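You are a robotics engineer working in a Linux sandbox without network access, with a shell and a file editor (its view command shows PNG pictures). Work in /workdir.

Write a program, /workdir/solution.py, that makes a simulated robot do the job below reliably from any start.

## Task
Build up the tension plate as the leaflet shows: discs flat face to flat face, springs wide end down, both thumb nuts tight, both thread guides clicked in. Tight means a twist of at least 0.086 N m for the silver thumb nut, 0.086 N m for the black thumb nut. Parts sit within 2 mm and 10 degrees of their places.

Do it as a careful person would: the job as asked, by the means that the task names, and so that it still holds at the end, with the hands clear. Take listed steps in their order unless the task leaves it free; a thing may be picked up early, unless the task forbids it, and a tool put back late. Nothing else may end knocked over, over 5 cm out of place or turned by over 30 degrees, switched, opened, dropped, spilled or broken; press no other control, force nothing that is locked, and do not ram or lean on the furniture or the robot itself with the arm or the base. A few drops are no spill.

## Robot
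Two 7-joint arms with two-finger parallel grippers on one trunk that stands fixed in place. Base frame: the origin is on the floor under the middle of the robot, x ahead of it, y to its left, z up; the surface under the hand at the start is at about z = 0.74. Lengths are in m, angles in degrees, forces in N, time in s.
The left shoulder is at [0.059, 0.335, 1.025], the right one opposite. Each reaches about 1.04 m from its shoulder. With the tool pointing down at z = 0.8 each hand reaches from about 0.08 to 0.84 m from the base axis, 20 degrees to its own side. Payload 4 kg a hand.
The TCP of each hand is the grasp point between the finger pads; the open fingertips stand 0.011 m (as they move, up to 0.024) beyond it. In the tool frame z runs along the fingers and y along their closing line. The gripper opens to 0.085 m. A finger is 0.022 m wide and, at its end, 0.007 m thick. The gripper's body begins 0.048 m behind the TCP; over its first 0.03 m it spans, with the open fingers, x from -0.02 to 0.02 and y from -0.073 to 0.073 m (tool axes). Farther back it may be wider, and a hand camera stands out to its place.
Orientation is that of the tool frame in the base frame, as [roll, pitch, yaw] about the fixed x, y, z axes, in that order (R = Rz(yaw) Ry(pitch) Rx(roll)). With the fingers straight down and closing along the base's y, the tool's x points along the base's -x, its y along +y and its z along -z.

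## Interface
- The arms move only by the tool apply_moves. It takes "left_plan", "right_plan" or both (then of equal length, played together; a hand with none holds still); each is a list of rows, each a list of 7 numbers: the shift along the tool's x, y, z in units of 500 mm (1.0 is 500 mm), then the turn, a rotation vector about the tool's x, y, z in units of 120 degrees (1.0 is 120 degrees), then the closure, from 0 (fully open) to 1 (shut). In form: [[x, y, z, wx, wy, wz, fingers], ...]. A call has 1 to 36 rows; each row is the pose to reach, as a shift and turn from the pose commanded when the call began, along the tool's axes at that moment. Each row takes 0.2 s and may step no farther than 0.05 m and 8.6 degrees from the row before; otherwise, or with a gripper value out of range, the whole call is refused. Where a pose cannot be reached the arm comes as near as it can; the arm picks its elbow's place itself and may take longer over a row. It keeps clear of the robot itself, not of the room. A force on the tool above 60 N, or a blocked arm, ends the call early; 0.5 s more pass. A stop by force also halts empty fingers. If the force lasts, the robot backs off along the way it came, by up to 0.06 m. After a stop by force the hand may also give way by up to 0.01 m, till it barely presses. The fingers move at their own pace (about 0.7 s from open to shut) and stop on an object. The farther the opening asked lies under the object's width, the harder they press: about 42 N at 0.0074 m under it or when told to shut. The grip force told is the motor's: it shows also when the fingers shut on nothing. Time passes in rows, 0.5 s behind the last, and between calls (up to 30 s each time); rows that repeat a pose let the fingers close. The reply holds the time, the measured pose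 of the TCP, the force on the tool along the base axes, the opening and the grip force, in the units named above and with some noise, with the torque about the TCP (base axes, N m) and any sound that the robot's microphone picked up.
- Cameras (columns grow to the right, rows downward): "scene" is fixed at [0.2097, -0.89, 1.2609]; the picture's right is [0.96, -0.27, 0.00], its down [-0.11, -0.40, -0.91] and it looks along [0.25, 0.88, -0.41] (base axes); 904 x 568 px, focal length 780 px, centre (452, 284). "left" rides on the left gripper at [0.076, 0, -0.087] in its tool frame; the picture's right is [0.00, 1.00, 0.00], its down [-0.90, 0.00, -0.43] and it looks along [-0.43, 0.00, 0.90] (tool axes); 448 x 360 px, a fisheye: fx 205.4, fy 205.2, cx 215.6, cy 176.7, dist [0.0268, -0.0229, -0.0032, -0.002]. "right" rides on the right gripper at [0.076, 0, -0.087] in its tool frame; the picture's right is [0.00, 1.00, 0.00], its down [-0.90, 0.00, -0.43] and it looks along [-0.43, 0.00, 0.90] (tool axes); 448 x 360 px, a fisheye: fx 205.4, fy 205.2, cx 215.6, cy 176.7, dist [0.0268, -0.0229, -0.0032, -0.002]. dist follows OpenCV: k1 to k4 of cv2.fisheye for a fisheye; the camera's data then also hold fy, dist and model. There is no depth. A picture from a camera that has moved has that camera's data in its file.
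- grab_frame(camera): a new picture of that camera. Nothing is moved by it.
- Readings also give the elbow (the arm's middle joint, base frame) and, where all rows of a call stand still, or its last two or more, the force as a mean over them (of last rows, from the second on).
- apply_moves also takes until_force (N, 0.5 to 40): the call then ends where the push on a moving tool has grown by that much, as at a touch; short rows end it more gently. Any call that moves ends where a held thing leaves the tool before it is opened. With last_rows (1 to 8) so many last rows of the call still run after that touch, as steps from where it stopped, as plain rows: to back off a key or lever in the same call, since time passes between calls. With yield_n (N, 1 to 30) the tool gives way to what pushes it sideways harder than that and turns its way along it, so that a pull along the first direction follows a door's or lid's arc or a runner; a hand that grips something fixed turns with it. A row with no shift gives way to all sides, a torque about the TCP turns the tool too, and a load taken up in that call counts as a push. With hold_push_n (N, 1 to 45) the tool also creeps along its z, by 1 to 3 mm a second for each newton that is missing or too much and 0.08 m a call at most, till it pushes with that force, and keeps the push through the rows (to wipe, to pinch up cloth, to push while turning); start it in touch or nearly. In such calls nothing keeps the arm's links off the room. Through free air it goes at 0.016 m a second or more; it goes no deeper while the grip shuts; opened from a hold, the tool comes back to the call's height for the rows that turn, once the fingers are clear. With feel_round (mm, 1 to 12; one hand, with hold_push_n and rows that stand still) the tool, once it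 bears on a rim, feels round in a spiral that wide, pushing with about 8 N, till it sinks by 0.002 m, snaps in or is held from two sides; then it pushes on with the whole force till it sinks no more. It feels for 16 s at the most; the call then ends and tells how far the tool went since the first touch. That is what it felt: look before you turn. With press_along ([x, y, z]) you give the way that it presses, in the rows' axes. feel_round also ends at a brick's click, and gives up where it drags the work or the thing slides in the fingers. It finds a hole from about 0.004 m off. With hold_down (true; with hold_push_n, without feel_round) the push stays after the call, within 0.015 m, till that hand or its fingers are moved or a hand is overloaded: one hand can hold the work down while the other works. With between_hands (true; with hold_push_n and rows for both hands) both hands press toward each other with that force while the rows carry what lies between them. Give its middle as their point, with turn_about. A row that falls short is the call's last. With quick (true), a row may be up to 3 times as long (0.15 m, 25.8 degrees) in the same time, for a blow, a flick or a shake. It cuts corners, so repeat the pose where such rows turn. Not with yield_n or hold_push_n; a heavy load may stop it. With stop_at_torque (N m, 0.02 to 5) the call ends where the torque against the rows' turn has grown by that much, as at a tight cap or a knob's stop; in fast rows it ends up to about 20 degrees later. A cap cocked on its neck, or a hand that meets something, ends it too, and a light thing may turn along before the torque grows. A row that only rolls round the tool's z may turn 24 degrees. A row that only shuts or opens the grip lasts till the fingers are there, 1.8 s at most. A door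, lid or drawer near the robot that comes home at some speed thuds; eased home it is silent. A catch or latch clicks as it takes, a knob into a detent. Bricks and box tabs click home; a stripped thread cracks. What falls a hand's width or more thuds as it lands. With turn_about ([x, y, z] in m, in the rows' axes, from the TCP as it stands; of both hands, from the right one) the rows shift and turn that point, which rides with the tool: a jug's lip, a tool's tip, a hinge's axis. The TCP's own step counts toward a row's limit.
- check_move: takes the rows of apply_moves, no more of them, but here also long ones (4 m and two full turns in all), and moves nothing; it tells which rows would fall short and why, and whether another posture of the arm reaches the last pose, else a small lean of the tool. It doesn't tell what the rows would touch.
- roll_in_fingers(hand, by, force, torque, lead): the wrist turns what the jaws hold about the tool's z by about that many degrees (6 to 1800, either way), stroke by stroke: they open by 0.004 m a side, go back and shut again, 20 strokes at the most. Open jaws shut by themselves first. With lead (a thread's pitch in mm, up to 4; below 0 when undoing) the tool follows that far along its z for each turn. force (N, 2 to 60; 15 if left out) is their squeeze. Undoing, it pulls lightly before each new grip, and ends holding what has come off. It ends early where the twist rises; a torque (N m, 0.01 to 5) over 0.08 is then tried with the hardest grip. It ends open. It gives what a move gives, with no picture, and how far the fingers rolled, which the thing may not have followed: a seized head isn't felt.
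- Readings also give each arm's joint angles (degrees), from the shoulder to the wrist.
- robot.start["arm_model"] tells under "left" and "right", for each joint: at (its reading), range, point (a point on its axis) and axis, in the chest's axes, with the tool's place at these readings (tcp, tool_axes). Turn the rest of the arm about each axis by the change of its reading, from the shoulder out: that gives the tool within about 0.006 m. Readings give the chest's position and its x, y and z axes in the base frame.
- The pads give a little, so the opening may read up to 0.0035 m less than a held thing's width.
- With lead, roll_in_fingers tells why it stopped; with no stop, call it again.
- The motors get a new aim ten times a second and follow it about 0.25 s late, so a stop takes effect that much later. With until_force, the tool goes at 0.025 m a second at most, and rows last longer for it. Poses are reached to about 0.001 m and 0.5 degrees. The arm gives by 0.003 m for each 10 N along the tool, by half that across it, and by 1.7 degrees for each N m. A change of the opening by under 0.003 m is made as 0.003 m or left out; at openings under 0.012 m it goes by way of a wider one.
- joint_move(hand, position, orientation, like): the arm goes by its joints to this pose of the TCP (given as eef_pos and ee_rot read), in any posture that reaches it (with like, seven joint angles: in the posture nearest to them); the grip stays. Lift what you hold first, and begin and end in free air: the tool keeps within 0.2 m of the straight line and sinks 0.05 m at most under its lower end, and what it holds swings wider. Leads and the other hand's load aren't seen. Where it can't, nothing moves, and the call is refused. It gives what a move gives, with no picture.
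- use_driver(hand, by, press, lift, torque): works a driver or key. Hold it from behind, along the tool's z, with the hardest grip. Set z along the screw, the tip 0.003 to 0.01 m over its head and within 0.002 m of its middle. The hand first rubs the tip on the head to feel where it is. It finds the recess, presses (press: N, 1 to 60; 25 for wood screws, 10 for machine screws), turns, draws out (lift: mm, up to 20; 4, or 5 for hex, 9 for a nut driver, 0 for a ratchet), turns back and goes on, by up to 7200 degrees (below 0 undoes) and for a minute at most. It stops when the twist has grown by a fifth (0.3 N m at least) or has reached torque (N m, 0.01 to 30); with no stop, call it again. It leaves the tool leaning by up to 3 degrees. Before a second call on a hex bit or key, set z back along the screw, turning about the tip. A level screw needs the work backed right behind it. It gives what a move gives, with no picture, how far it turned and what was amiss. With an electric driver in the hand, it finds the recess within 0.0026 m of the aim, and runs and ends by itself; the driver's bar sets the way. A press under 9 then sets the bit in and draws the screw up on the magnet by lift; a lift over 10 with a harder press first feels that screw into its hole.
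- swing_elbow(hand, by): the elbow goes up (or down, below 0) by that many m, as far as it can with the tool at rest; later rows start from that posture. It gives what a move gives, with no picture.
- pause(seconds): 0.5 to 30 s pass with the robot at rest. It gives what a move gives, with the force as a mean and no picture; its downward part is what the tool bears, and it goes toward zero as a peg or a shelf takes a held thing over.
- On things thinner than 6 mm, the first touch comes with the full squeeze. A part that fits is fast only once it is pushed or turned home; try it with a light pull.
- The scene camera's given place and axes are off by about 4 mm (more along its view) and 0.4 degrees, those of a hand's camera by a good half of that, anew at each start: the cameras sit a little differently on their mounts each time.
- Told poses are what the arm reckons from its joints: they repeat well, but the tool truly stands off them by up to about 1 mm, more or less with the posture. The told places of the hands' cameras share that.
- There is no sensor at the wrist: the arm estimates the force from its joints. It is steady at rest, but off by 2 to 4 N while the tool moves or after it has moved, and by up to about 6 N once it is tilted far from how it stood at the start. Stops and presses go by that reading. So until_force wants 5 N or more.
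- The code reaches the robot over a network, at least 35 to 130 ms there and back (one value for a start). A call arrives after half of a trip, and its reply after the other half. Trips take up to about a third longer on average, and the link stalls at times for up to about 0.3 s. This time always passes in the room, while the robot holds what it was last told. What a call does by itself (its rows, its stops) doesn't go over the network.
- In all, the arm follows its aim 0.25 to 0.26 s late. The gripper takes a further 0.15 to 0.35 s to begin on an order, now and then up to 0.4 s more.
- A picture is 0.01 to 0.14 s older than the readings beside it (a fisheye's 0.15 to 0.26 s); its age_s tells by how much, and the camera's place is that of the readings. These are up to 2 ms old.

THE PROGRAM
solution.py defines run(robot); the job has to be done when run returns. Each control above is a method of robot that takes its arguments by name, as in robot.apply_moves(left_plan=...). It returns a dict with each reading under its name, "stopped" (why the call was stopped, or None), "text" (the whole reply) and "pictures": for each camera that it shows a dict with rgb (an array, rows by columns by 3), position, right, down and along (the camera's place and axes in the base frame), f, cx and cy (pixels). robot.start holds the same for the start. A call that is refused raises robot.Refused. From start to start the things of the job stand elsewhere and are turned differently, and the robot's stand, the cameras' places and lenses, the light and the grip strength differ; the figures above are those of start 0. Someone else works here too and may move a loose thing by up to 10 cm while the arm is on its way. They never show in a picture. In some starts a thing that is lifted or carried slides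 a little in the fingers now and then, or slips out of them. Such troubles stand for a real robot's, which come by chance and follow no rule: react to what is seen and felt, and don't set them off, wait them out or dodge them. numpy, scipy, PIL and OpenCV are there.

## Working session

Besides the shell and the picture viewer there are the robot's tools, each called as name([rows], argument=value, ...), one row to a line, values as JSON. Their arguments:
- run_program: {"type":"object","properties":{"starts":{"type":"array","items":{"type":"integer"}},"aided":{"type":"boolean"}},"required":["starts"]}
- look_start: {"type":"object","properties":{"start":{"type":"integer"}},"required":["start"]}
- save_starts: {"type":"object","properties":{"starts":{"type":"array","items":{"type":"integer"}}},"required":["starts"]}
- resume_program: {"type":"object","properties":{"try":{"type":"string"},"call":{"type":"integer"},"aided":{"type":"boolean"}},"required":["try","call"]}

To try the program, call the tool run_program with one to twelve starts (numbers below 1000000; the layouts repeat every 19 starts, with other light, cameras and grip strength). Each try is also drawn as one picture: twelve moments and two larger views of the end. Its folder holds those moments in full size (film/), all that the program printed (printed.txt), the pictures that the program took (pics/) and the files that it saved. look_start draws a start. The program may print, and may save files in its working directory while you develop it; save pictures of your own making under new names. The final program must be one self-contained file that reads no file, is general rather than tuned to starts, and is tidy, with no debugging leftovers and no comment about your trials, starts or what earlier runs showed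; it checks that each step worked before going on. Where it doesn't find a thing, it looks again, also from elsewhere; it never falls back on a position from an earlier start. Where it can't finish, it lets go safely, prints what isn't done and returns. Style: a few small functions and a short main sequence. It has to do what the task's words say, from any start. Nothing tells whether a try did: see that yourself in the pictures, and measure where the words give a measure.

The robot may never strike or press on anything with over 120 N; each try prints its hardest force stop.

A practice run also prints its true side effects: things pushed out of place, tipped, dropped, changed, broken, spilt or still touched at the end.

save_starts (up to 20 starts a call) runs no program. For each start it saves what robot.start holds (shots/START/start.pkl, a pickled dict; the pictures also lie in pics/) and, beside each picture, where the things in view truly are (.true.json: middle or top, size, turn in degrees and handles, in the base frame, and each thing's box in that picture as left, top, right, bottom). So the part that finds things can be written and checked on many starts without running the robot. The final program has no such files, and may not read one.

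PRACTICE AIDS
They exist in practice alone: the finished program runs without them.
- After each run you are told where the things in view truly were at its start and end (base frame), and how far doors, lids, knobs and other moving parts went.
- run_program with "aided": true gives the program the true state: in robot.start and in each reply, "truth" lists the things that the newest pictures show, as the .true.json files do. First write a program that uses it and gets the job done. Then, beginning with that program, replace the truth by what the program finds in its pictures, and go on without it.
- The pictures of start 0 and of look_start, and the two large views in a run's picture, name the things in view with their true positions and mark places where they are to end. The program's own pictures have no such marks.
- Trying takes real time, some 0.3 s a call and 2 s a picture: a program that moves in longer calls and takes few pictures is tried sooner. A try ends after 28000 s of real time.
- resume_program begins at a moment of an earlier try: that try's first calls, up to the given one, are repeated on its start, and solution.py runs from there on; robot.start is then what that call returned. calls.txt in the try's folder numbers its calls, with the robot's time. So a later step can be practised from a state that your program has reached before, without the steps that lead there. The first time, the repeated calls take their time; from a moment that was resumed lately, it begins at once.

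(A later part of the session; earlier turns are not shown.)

View /tmp/o.png

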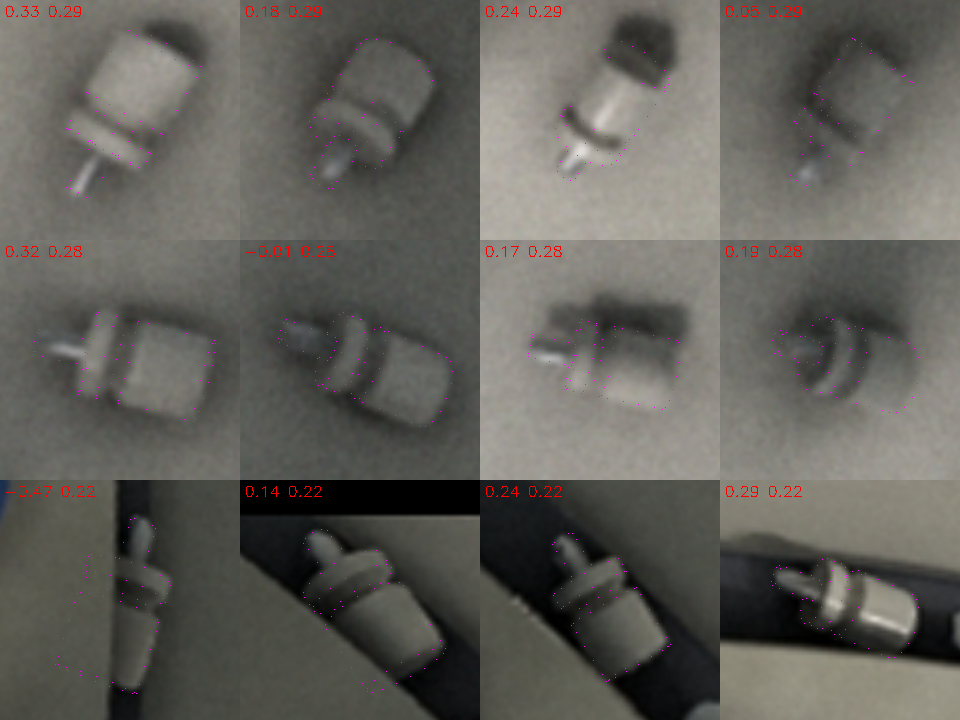

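```bash
cd /workdir && wc -l src/* && cat src/10_base.py src/20_view.py
```

```text
   93 src/10_base.py
   83 src/20_view.py
  209 src/30_hand.py
  186 src/40_bench.py
  279 src/50_parts.py
  174 src/60_grips.py
  295 src/70_moves.py
  222 src/80_job.py
 1541 total
"""Builds up the thread tension plate in the leaflet's order, finding everything with the hand cameras.

Lengths are in mm and angles in degrees. Places are in the plate's frame: its origin is on the table under the
plate's middle, with x away from the robot, y to the left and z up.
"""
from contextlib import suppress
from dataclasses import dataclass, field, replace
from functools import cache, cached_property
from itertools import combinations, islice, product

import cv2
import numpy as np
from scipy import ndimage, optimize
from scipy.spatial.transform import Rotation

UP = np.array([0.0, 0.0, 1.0])
FULL_OPEN = 85.3
SIDES = {"right": -1, "left": 1}


class Trouble(Exception):
    """A step that did not work."""


def about(axis, degrees):
    return Rotation.from_euler(axis, degrees, degrees=True).as_matrix()


def unit(v):
    return v / (np.linalg.norm(v, axis=-1, keepdims=True) + 1e-12)


def dot(a, b):
    return np.einsum("...i,...i->...", a, b)


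def grid(*ranges):
    return np.stack(np.meshgrid(*ranges, indexing="ij"), -1).reshape(-1, len(ranges)).astype(float)


def ring(radius, height):
    angles = np.linspace(0, 2 * np.pi, max(8, round(2.5 * radius)), endpoint=False)
    return np.column_stack([radius * np.cos(angles), radius * np.sin(angles), np.full(len(angles), height)])


def blur(image, sigma):
    return cv2.GaussianBlur(image, (0, 0), sigma)


@dataclass
class Frame:
    """An origin and three axes, as the columns of a matrix."""
    origin: np.ndarray
    axes: np.ndarray

    @classmethod
    def flat(cls, x, y, yaw, z=0.0):
        return cls(np.array([x, y, z], float), about("z", yaw))

    def outer(self, points):
        return self.origin + np.asarray(points) @ self.axes.T

    def inner(self, points):
        return (np.asarray(points) - self.origin) @ self.axes


@dataclass
class Box:
    """A block between two corners of a frame."""
    low: tuple
    high: tuple
    frame: Frame = field(default_factory=lambda: Frame.flat(0, 0, 0))

    def gap(self, points):
        """How far the points are outside; below zero inside."""
        p = self.frame.inner(points)
        over = np.maximum(self.low - p, p - self.high)
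        return np.linalg.norm(np.maximum(over, 0), axis=-1) + np.minimum(over.max(-1), 0)

    @property
    def borders(self):
        """Its edges above the table, as the ends of short pieces."""
        corners = grid(*zip(np.maximum(self.low, [-np.inf, -np.inf, 0]), self.high))
        lines = [np.linspace(a, b, int(np.abs(b - a).max() / 8) + 2) for a, b in combinations(corners, 2) if (a != b).sum() == 1]
        return self.frame.outer(np.vstack([np.stack([ends[:-1], ends[1:]], 1) for ends in lines]))

    def hides(self, points, eye):
        p = self.frame.inner(points)
        ray = self.frame.inner(eye) - p + 1e-9
        a, b = (np.add(self.low, 1) - p) / ray, (np.subtract(self.high, 1) - p) / ray
        return np.minimum(a, b).max(-1).clip(0) < np.maximum(a, b).min(-1).clip(None, 1)


# ---------------------------------------------------------------- pictures

OPEN_GRIPPER = np.array([[10, 360], [20, 295], [52, 238], [92, 234], [126, 196], [156, 196], [158, 238], [142, 276],
                         [152, 283], [278, 283], [288, 276], [272, 238], [272, 196], [304, 196], [338, 234],
                         [376, 238], [412, 295], [422, 360]])


def lookup(image, pixels):
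    """The image's values at the pixels, interpolated; zero outside."""
    flat = pixels.reshape(-1, 2).astype(np.float32)
    padded = np.pad(flat, ((0, -len(flat) % 1024), (0, 0))).reshape(-1, 1024, 2)
    values = cv2.remap(image, padded, None, cv2.INTER_LINEAR).reshape(-1, *image.shape[2:])
    return values[:len(flat)].reshape(pixels.shape[:-1] + image.shape[2:])


def edge_field(image):
    """Each edge as a vector at twice its normal's angle, about as long for a faint edge as for a strong one."""
    gx, gy = cv2.Sobel(image, cv2.CV_32F, 1, 0), cv2.Sobel(image, cv2.CV_32F, 0, 1)
    xx, yy, xy = dot(gx, gx), dot(gy, gy), dot(gx, gy)
    strength = np.sqrt(xx + yy) + 1e-6
    noise = np.median(strength[strength > 1e-3])
    return np.dstack([xx - yy, 2 * xy]) / (strength * (np.sqrt(blur(xx + yy, 3)) + 2 * noise))[..., None]


@cache
def free_pixels(shape, cx, cy, radius):
    """One where a hand camera sees past its open gripper, zero elsewhere."""
    rows, columns = np.indices(shape)
    return cv2.fillPoly(np.float32(np.hypot(columns - cx, rows - cy) < radius), [OPEN_GRIPPER], 0)


class View:
    """One fisheye picture with the place of its camera."""

    def __init__(self, picture, tool, mount, frame):
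        self.picture, self.tool, self.kept_edges = picture, tool, None
        self.free = free_pixels(picture["rgb"].shape[:2], picture["cx"], picture["cy"], picture["f"])
        self.remount(mount, frame)

    @property
    def rgb(self):
        return np.float32(self.picture["rgb"])

    def remount(self, mount, frame):
        """Corrects the camera's told place by a shift and a turn along the tool's axes."""
        told = np.array([self.picture[k] for k in ("right", "down", "along")], float).T
        self.eye = frame.inner(np.multiply(self.picture["position"], 1000) + self.tool @ mount[:3])
        self.axes = frame.axes.T @ Rotation.from_rotvec(self.tool @ mount[3:], degrees=True).as_matrix() @ told

    @cached_property
    def tone(self):
        """Log colour as lightness, redness and blueness, each against the table's."""
        log = np.log(blur(self.rgb, 0.6) + 8)
        seen = log[self.free > 0]
        low, high = np.percentile(seen.mean(1), [55, 90])
        log -= np.median(seen[(seen.mean(1) >= low) & (seen.mean(1) <= high)], 0)
        return np.dstack([log.mean(2), log[..., 0] - log[..., 1], log[..., 2] - log[..., 1]])

    def edges(self, bench):
        """The edge field at twice the picture's size, in thousandths, less what the bench's own borders explain."""
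        if self.kept_edges is None:
            edges = edge_field(blur(cv2.resize(self.rgb, None, fx=2, fy=2, interpolation=cv2.INTER_CUBIC), 1.0))
            pieces, known = bench.borders[self.shows(bench.borders).all(1)], np.zeros_like(edges)
            for start, end in 2 * self.project(pieces[~bench.hides(pieces.mean(1), self.eye)]) + 0.5:
                u, v = unit(end - start)
                cv2.line(known, np.int32(start.round()), np.int32(end.round()), (v * v - u * u, -2 * u * v), 7)
            self.kept_edges = np.int16(1000 * (edges - dot(edges, known).clip(0)[..., None] * known))
        return self.kept_edges

    def project(self, points):
        p, q = self.picture, (points - self.eye) @ self.axes
        radius = np.hypot(q[..., 0], q[..., 1]) + 1e-12
        angle = np.arctan2(radius, q[..., 2])
        bent = np.where(angle < 1.3, angle * np.polyval([*p["dist"][::-1], 1], angle ** 2), 9) / radius
        return q[..., :2] * bent[..., None] * [p["f"], p["fy"]] + [p["cx"], p["cy"]]

    def sample(self, image, points):
        return lookup(image, self.project(points))

    def shows(self, points):
        return self.sample(self.free, points) > 0.99
```

```bash
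cd /workdir && cat src/30_hand.py src/40_bench.py
```

```text
# ---------------------------------------------------------------- the hands

CRUISE = 140
CAMERA = 76, 0, -87
ROUGH_PLATE = 500, 0, 0, 740
WORKING_POSTURE = [-20, 10, -30, 105, 10, 70, 130]
STRAIGHT_ARM = [-25, 5, 0, 138]


@dataclass
class Pose:
    """Where the TCP is. The fingers point down, the camera toward the robot; they lean left, tilt away, then yaw."""
    place: np.ndarray
    yaw: float
    tilt: float = 0.0
    lean: float = 0.0

    @property
    def frame(self):
        return Frame(self.place, about("ZYX", [self.yaw, -self.tilt, self.lean]) * [-1, 1, -1])

    def apart(self, other):
        """The distance and the angle between two poses."""
        return np.linalg.norm(other.place - self.place), np.linalg.norm([other.yaw - self.yaw, other.tilt - self.tilt, other.lean - self.lean])

    def moved(self, shift):
        return replace(self, place=self.place + shift)

    def toward(self, other, share):
        return Pose(*(a + share * (b - a) for a, b in zip(vars(self).values(), vars(other).values())))


def line(start, end, step):
    """The poses of a straight move, no more than a step or 8 degrees apart."""
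    count = int(max(np.divide(start.apart(end), [step, 7.5]))) + 1
    return [start.toward(end, (k + 1) / count) for k in range(count)]


def detour(start, end):
    """The corners of a way that goes up, across well in front of the leaflet, and down."""
    def raised(pose):
        return pose.moved(UP * max(CRUISE - pose.place[2], 0))

    def drawn_back(pose):
        return Pose(np.minimum(raised(pose).place, [-20, np.inf, np.inf]), pose.yaw)
    return [raised(start), drawn_back(start), drawn_back(end), raised(end), end]


def fingertip(opening):
    """How far the fingertips stand beyond the TCP."""
    return np.sqrt(57.15 ** 2 - (opening / 2 - 5.7) ** 2) - 32.7


class Hand:
    """One arm with its gripper and camera, moved by poses in the plate's frame as this arm reckons it."""

    def __init__(self, robot, name):
        self.robot, self.name, self.side = robot, name, SIDES[name]
        self.reply, self.opening, self.other = robot.start, FULL_OPEN, None
        self.held, self.held_width = None, 0
        self.mount, self.plate = np.zeros(6), Frame.flat(*ROUGH_PLATE)
        self.take_up()

    def read(self, key):
        return self.reply[f"{self.name}_{key}"]

    @property
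    def tool(self):
        return Frame(self.plate.inner(np.multiply(self.read("eef_pos"), 1000)),
                     self.plate.axes.T @ about("xyz", self.read("ee_rot")))

    @property
    def width(self):
        return 1000 * self.read("width")

    def take_up(self):
        """Starts over from the measured pose where the commanded one is no longer known."""
        self.aim, self.settled = self.tool, 0
        near = self.side * (135 - self.read("joint angles")[6])
        yaw, pitch, lean = Rotation.from_matrix(self.aim.axes * [-1, 1, -1]).as_euler("ZYX", degrees=True)
        self.pose = Pose(self.aim.origin, near + (yaw - near + 180) % 360 - 180, -pitch, lean)

    def call(self, control, **arguments):
        self.reply = getattr(self.robot, control)(hand=self.name, **arguments)
        self.take_up()
        return self.reply

    def plan(self, poses):
        closure = float(np.clip(1 - self.opening / FULL_OPEN, 0, 1))
        turns = Rotation.from_matrix([self.aim.axes.T @ pose.frame.axes for pose in poses]).as_rotvec(degrees=True)
        return {f"{self.name}_plan": [[*(self.aim.inner(pose.place) / 500), *(turn / 120), closure]
                                      for pose, turn in zip(poses, turns)]}

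    def play(self, poses, **options):
        """Runs the poses as one call and tells whether the last was reached."""
        self.reply = self.robot.apply_moves(**self.plan(poses), **options)
        if "left the tool" in (self.reply["stopped"] or "") or self.width < 1.5:
            self.held = None
        goal, tool = poses[-1].frame, self.tool
        miss, twist = tool.origin - goal.origin, Rotation.from_matrix(tool.axes @ goal.axes.T).as_rotvec(degrees=True)
        off, gentle = max(np.linalg.norm(miss), 2 * np.linalg.norm(twist)), "until_force" in options
        if self.reply["stopped"] or "hold_push_n" in options or "out of reach" in self.reply["text"] or (off > 3 and not gentle):
            self.take_up()
        else:
            self.settled += 1
            share = 0 if off > 3 else 1 / min(self.settled + 1, 6)
            self.aim = Frame(goal.origin + share * miss, Rotation.from_rotvec(share * twist, degrees=True).as_matrix() @ goal.axes)
            self.pose = poses[-1]
        return not self.reply["stopped"] and off < (3 if gentle else 7)

    def follow(self, corners, step=40, **options):
        """Moves from corner to corner, coming to rest at each; tells whether the last was reached."""
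        poses, start = [self.pose], self.pose
        for corner in corners:
            if sum(start.apart(corner)) > 0.01:
                poses += line(start, corner, step) + [corner]
            start = corner
        calls = [poses[k:k + 22] for k in range(0, len(poses), 22)]
        return all(self.play(rows + rows[-1:] * 2, **options) for rows in calls)

    def go(self, *corners, step=40):
        if not self.follow(corners, step):
            raise Trouble(f"the {self.name} hand did not get there ({self.reply['stopped'] or 'out of reach'})")

    def line_up(self, pose):
        """Goes to a pose near by, and makes up for what it misses it by sideways."""
        for _ in range(3):
            self.go(pose, step=10)
            if np.linalg.norm((self.tool.origin - pose.place)[:2]) < 0.7:
                return
            self.take_up()

    def lower(self, pose, force=9):
        """Moves gently and tells whether it got there without meeting that force."""
        return self.follow([pose], 4, until_force=force)

    def check_hold(self):
        if not self.held:
            raise Trouble(f"a part slipped out of the {self.name} hand")
        if abs(self.width - self.held_width) > 3:
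            raise Trouble(f"the {self.held.kind.name} turned in the fingers")

    def feel_round(self):
        """Presses the held part down and feels round for the place where it sinks."""
        self.play([self.pose] * 3, hold_push_n=6, feel_round=3, press_along=list(-UP @ self.aim.axes))

    def reaches(self, corners):
        self.other.park()
        poses = [p for a, b in zip([self.pose] + corners, corners) for p in (a.toward(b, 0.34), a.toward(b, 0.67), b)]
        return "every row is in reach" in self.robot.check_move(**self.plan(poses))["text"]

    def fingers(self, opening):
        self.opening = opening
        self.play([self.pose] * 3)

    def pinch(self, width):
        """Shuts gently with the fingertips pressed down, to catch a rim that lies flat on something, and lifts a little."""
        self.lower(self.pose.moved(UP * -10), 6)
        self.play([self.pose] * 3, hold_push_n=14)
        self.opening = width - 4
        self.play([self.pose] * 6, hold_push_n=14)
        self.follow([self.pose.moved(UP * 16)], 3)
        self.take_up()
        self.play([self.pose] * 3)

    def look(self):
        picture = self.robot.grab_frame(camera=self.name)["pictures"][self.name]
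        return View(picture, about("xyz", self.read("ee_rot")), self.mount, self.plate)

    def rest_pose(self, out):
        return Pose(self.plate.inner([320, out * self.side, 1000]), 20.0 * self.side)

    def tool_at(self, angles):
        """Where the tool would be in the base frame at these joint angles."""
        model = self.robot.start["arm_model"][self.name]
        tool = Frame(np.array(model["tcp"]), np.transpose(model["tool_axes"]))
        for point, axis, turn in list(zip(model["point"], model["axis"], np.subtract(angles, model["at"])))[::-1]:
            rotation = Rotation.from_rotvec(np.multiply(axis, turn), degrees=True).as_matrix()
            tool = Frame(point + rotation @ (tool.origin - point), rotation @ tool.axes)
        chest = Frame(np.array(self.reply["chest position"]), np.transpose(self.reply["chest axes"]))
        return Frame(1000 * chest.outer(tool.origin), chest.axes @ tool.axes)

    def move_joints(self, tool, like):
        angles = Rotation.from_matrix(tool.axes).as_euler("xyz", degrees=True)
        self.call("joint_move", position=list(tool.origin / 1000), orientation=list(angles), like=like)

    def set_posture(self, out):
        """Brings the arm into its working posture, this far out to its side; a wrist bent backward is first made straight."""
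        roll, bend, turn = self.read("joint angles")[4:]
        for wrist in ([roll, -10, turn], [0, 10, 130]) if bend < 0 else ():
            self.move_joints(self.tool_at(STRAIGHT_ARM + wrist), STRAIGHT_ARM + wrist)
        rest = self.rest_pose(out).frame
        self.move_joints(Frame(self.plate.outer(rest.origin), self.plate.axes @ rest.axes), WORKING_POSTURE)

    def park(self):
        """Takes the hand up and out of the way, and undoes whatever posture the arm has drifted into."""
        rest = self.rest_pose(400)
        if np.linalg.norm(self.pose.place - rest.place) > 5:
            any(self.follow(detour(self.pose, rest)) for _ in range(3))
            with suppress(self.robot.Refused):
                self.set_posture(400)

    def get_ready(self):
        """Has the other hand out of the way and this one's wrist bent the usual way."""
        self.other.park()
        if self.read("joint angles")[5] < 0:
            self.park()


# ---------------------------------------------------------------- the plate, the boards and the leaflet

PLATE_TOP = 34.0
WALL = 210
LEAFLET_LEAN = about("y", 14)
PEGS, PEG_TOP = grid([-30], [84, 28, -28, -84], [22]), 26
BOLTS = grid([-35, 35], [-74, 74], [10.5])


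@dataclass(frozen=True)
class Post:
    """A post, a peg or a hole, with the height of its mouth and its thread's pitch."""
    name: str
    x: float
    y: float
    top: float
    pitch: float = 0.0


MAIN, PRE = Post("main post", 0, -33, 82, 1.0), Post("pre-tension post", 0, 33, 68, 0.8)
RIGHT_HOLE, LEFT_HOLE = Post("right hole", 0, -82, PLATE_TOP), Post("left hole", 0, 82, PLATE_TOP)


def contrast(views, images, frames, inside, outside):
    """For each frame (x, y, yaw): how much higher the images are at a pattern's inside points than outside."""
    angles = np.radians(frames[:, 2:])
    total = np.zeros(len(frames))
    for view, image in zip(views, images):
        means, shares = [], []
        for x, y, z in (inside.T, outside.T):
            points = np.stack([frames[:, :1] + x * np.cos(angles) - y * np.sin(angles),
                               frames[:, 1:2] + x * np.sin(angles) + y * np.cos(angles), z + 0 * angles], -1)
            value, shown = np.moveaxis(view.sample(np.dstack([image * view.free, view.free]), points), -1, 0)
            means.append(value.sum(1) / (shown.sum(1) + 1e-6))
            shares.append(shown.mean(1))
        total += (means[0] - means[1]) * np.minimum(*shares)
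    return total / len(views)


def fit_pattern(name, views, images, ranges, inside, outside):
    """The frame within the ranges of x, y and yaw where a pattern shows best, sought on ever finer grids."""
    frames, step = grid(*ranges), np.array([r[1] - r[0] for r in ranges], float)
    for _ in range(6):
        scores = np.concatenate([contrast(views, images, frames[i:i + 4000], inside, outside)
                                 for i in range(0, len(frames), 4000)])
        best, step = frames[scores.argmax()], step / 2
        frames = best + grid(*[range(-2, 3)] * 3) * step
    LOG(name, best, scores.max())
    if scores.max() < 0.1:
        raise Trouble(f"the {name} was not found")
    return Frame.flat(*best)


def darkness(view):
    return np.clip(-2 * view.tone[..., 0] - 0.6, 0, 1)


def find_plate(views):
    """The plate, by the dark ledge of its base between the light table and the light top."""
    along = np.linspace(-81, 81, 12)
    around = np.vstack([grid([-51], along, [0]), grid([-24], along, [34]), grid([-42, -38, -34, -30], [-91, 91], [0])])
    return fit_pattern("plate", views, [darkness(v) for v in views],
                       (range(-140, 200, 4), range(-240, 240, 8), range(-10, 11, 5)), grid([-42, -37, -32], along, [8]), around)


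def find_hole(view, place, reach):
    """The middle of the small dark hole near a place on the plate's top, or None."""
    steps = np.arange(-reach - 5, reach + 5, 0.25)
    points = (place + grid(steps, steps, [0])).reshape(len(steps), len(steps), 3)
    patch = view.sample(view.rgb, points).mean(2)
    around = cv2.resize(ndimage.median_filter(patch[::4, ::4], 11), patch.shape)
    inner = np.linalg.norm(points - place, axis=-1) < reach
    centre = points[inner][(blur(patch, 5) / (around + 1))[inner].argmin()]
    for _ in range(3):
        distance = np.linalg.norm(points - centre, axis=-1)
        rim = (distance > 3.8) & (distance < 5)
        level = np.median(patch[rim])
        weight = np.clip(0.85 * level - patch, 0, None) * (distance < 3.8) + 1e-9 * (distance < 1)
        centre = np.average(points.reshape(-1, 3), 0, weight.ravel())
    clean = patch[rim].std() < 0.12 * level and patch[distance < 1].mean() < 0.7 * level
    return centre if clean and view.shows(points[rim]).all() else None


def fit_mount(hand, views, reach, table=None):
    """Sets the camera's mount and the hand's frame of the plate so that all views agree on the plate's two holes."""
    found = [(view, hole, find_hole(view, hole, reach)) for view in views for hole in grid([0], [RIGHT_HOLE.y, LEFT_HOLE.y], [PLATE_TOP])]
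    found = [(view, hole, view.project(centre)) for view, hole, centre in found if centre is not None]
    if len(found) < 6:
        raise Trouble("the plate's holes were not seen well enough")

    def errors(x):
        hand.mount, hand.plate = x[:6], Frame.flat(*x[6:])
        for view in views:
            view.remount(hand.mount, hand.plate)
        return np.concatenate([view.project(hole) - pixel for view, hole, pixel in found]
                              + [x[:3] / 20, x[3:6] / 2, [2 * (x[9] - (table or x[9]))]])
    start = np.r_[hand.mount, hand.plate.origin[:2], 0, hand.plate.origin[2]]
    e = errors(optimize.least_squares(errors, start, loss="soft_l1", f_scale=0.3).x)
    LOG("calib", hand.name, len(found), hand.mount, hand.plate.origin, hand.plate.axes[1, 0] * 57.3, e[:-7].std())
    hand.take_up()


def calibrate(hand):
    """Looks at the plate from all sides and touches its top, to learn where it is for this arm; gives the views."""
    hand.other.park()
    views = []
    for x, y, z, yaw, tilt in ((-40, 0, 140, 0, 0), (-10, 45, 115, 0, 0), (-10, -45, 115, 0, 0), (0, 0, 125, 0, 25),
                               (-60, 0, 120, 45, 0), (-60, 0, 130, 135, 0), (-60, 0, 125, 180, 0), (-40, 0, 125, 180, -25),
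                               (-30, 0, 130, 90, 0)):
        hand.follow([Pose(np.array([x, y * hand.side, z], float), yaw * hand.side, tilt)])
        views.append(hand.look())
    fit_mount(hand, views, 9)
    touch = Pose(UP * (PLATE_TOP + fingertip(0)), 90 * hand.side)
    hand.opening = 0
    hand.go(touch.moved(UP * 70), touch.moved(UP * 8))
    hand.lower(touch.moved(UP * -8))
    table = hand.plate.origin[2] + hand.tool.origin[2] - touch.place[2]
    hand.go(touch.moved(UP * 80))
    hand.fingers(FULL_OPEN)
    fit_mount(hand, views, 3, table if abs(table - hand.plate.origin[2]) < 3 else None)
    return views


def find_board(views, side):
    """A peg board, by the outline of its warm wood."""
    def outline(x, y):
        return np.vstack([grid([-x, x], np.linspace(-100, 100, 9), [10]), grid(np.linspace(-48, 48, 5), [-y, y], [10])])
    wood = [np.clip(5 * (v.tone[..., 1] - v.tone[..., 2]) - 0.6, 0, 1) for v in views]
    return fit_pattern("peg board", views, wood, (range(-200, 130, 10), side * np.arange(60, 480, 12), range(-48, 49, 8)),
                       np.vstack([outline(56, 108), outline(50, 102)]), np.vstack([outline(60, 112), outline(66, 118)]))


def find_leaflet(views):
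    """The foot of the leaning leaflet, by the two dark bars of its view from above."""
    def on_sheet(ups, alongs):
        return grid([0], alongs, ups) @ LEAFLET_LEAN.T
    bars = np.linspace(-163, -41, 8)
    paper = np.vstack([on_sheet([10, 34, 64, 89], bars), on_sheet([18, 21, 24, 74, 78, 81] * 2, [-174, -30])])
    return fit_pattern("leaflet", views, [darkness(v) for v in views],
                       (range(50, 130, 4), range(-130, 130, 8), range(-12, 13, 3)), on_sheet([18, 24, 74, 81], bars), paper)


class Bench:
    """The things on the table that a hand has to keep clear of."""

    def __init__(self, boards, leaflet):
        self.parts = []
        self.top = Box((-28, -97, 26), (28, 97, PLATE_TOP))
        self.floors = [Box((-45, -85, -9), (45, 85, 8)), Box((-18, -60, -9), (18, 60, 32))]
        self.floors += [Box((-58, -110, -9), (58, 110, 10), board) for board in boards]
        self.leaflet = Box((-1, -213, -99), (200, 213, 310), Frame(leaflet.origin, leaflet.axes @ LEAFLET_LEAN))
        self.borders = np.vstack([box.borders for box in (self.top, self.leaflet, *self.floors)]
                                 + [bolt + np.stack([ring(4.6, 0), np.roll(ring(4.6, 0), 1, 0)], 1) for bolt in BOLTS])
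        self.pegs = np.vstack([board.outer(PEGS) for board in boards])
        self.pillars = [(0, post.y, 4.5, post.top) for post in (MAIN, PRE)] + [(x, y, 4.5, z) for x, y, z in BOLTS]
        self.pillars += [(x, y, 7, PEG_TOP) for x, y, _ in [*self.pegs, *(board.outer([30, -28, 0]) for board in boards)]]
        self.relief = np.zeros((800, 1400), np.float32)
        for box in self.floors:
            corners = box.frame.outer((np.array(box.high) - 2.5) * [[1, 1, 0], [1, -1, 0], [-1, -1, 0], [-1, 1, 0]])
            cv2.fillPoly(self.relief, [np.int32(corners[:, 1::-1] + [700.5, 400.5])], box.high[2])
        for x, y, _ in self.pegs:
            cv2.circle(self.relief, (round(y) + 700, round(x) + 400), 5, 20, -1)

    def forget(self, part):
        self.parts = [other for other in self.parts if not other.overlaps(part)]

    def height(self, points):
        """The height of what bears a thing at these points, leaving out the plate's overhanging top."""
        return self.relief[(points[..., 0] + 400.5).astype(int).clip(0, 799), (points[..., 1] + 700.5).astype(int).clip(0, 1399)]

    def on_plate(self, places):
        return (np.abs(places[:, :2]) < self.top.high[:2]).all(1)

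    def hides(self, points, eye):
        return np.any([box.hides(points, eye) for box in (self.top, self.leaflet, *self.floors)], 0)

    def gap(self, points, but=None):
        """How far each point is from the nearest thing, leaving out what stands at one place."""
        pillars = np.array(self.pillars + [part.pillar for part in self.parts])
        if but is not None:
            pillars = pillars[np.linalg.norm(pillars[:, :2] - but[:2], axis=1) > 7]
        aside = np.linalg.norm(points[:, None, :2] - pillars[:, :2], axis=2) - pillars[:, 2]
        return np.min([points[:, 2], WALL - points[:, 0], np.maximum(aside, points[:, 2:] - pillars[:, 3]).min(1),
                       *(box.gap(points) for box in (self.top, self.leaflet, *self.floors))], 0)
```

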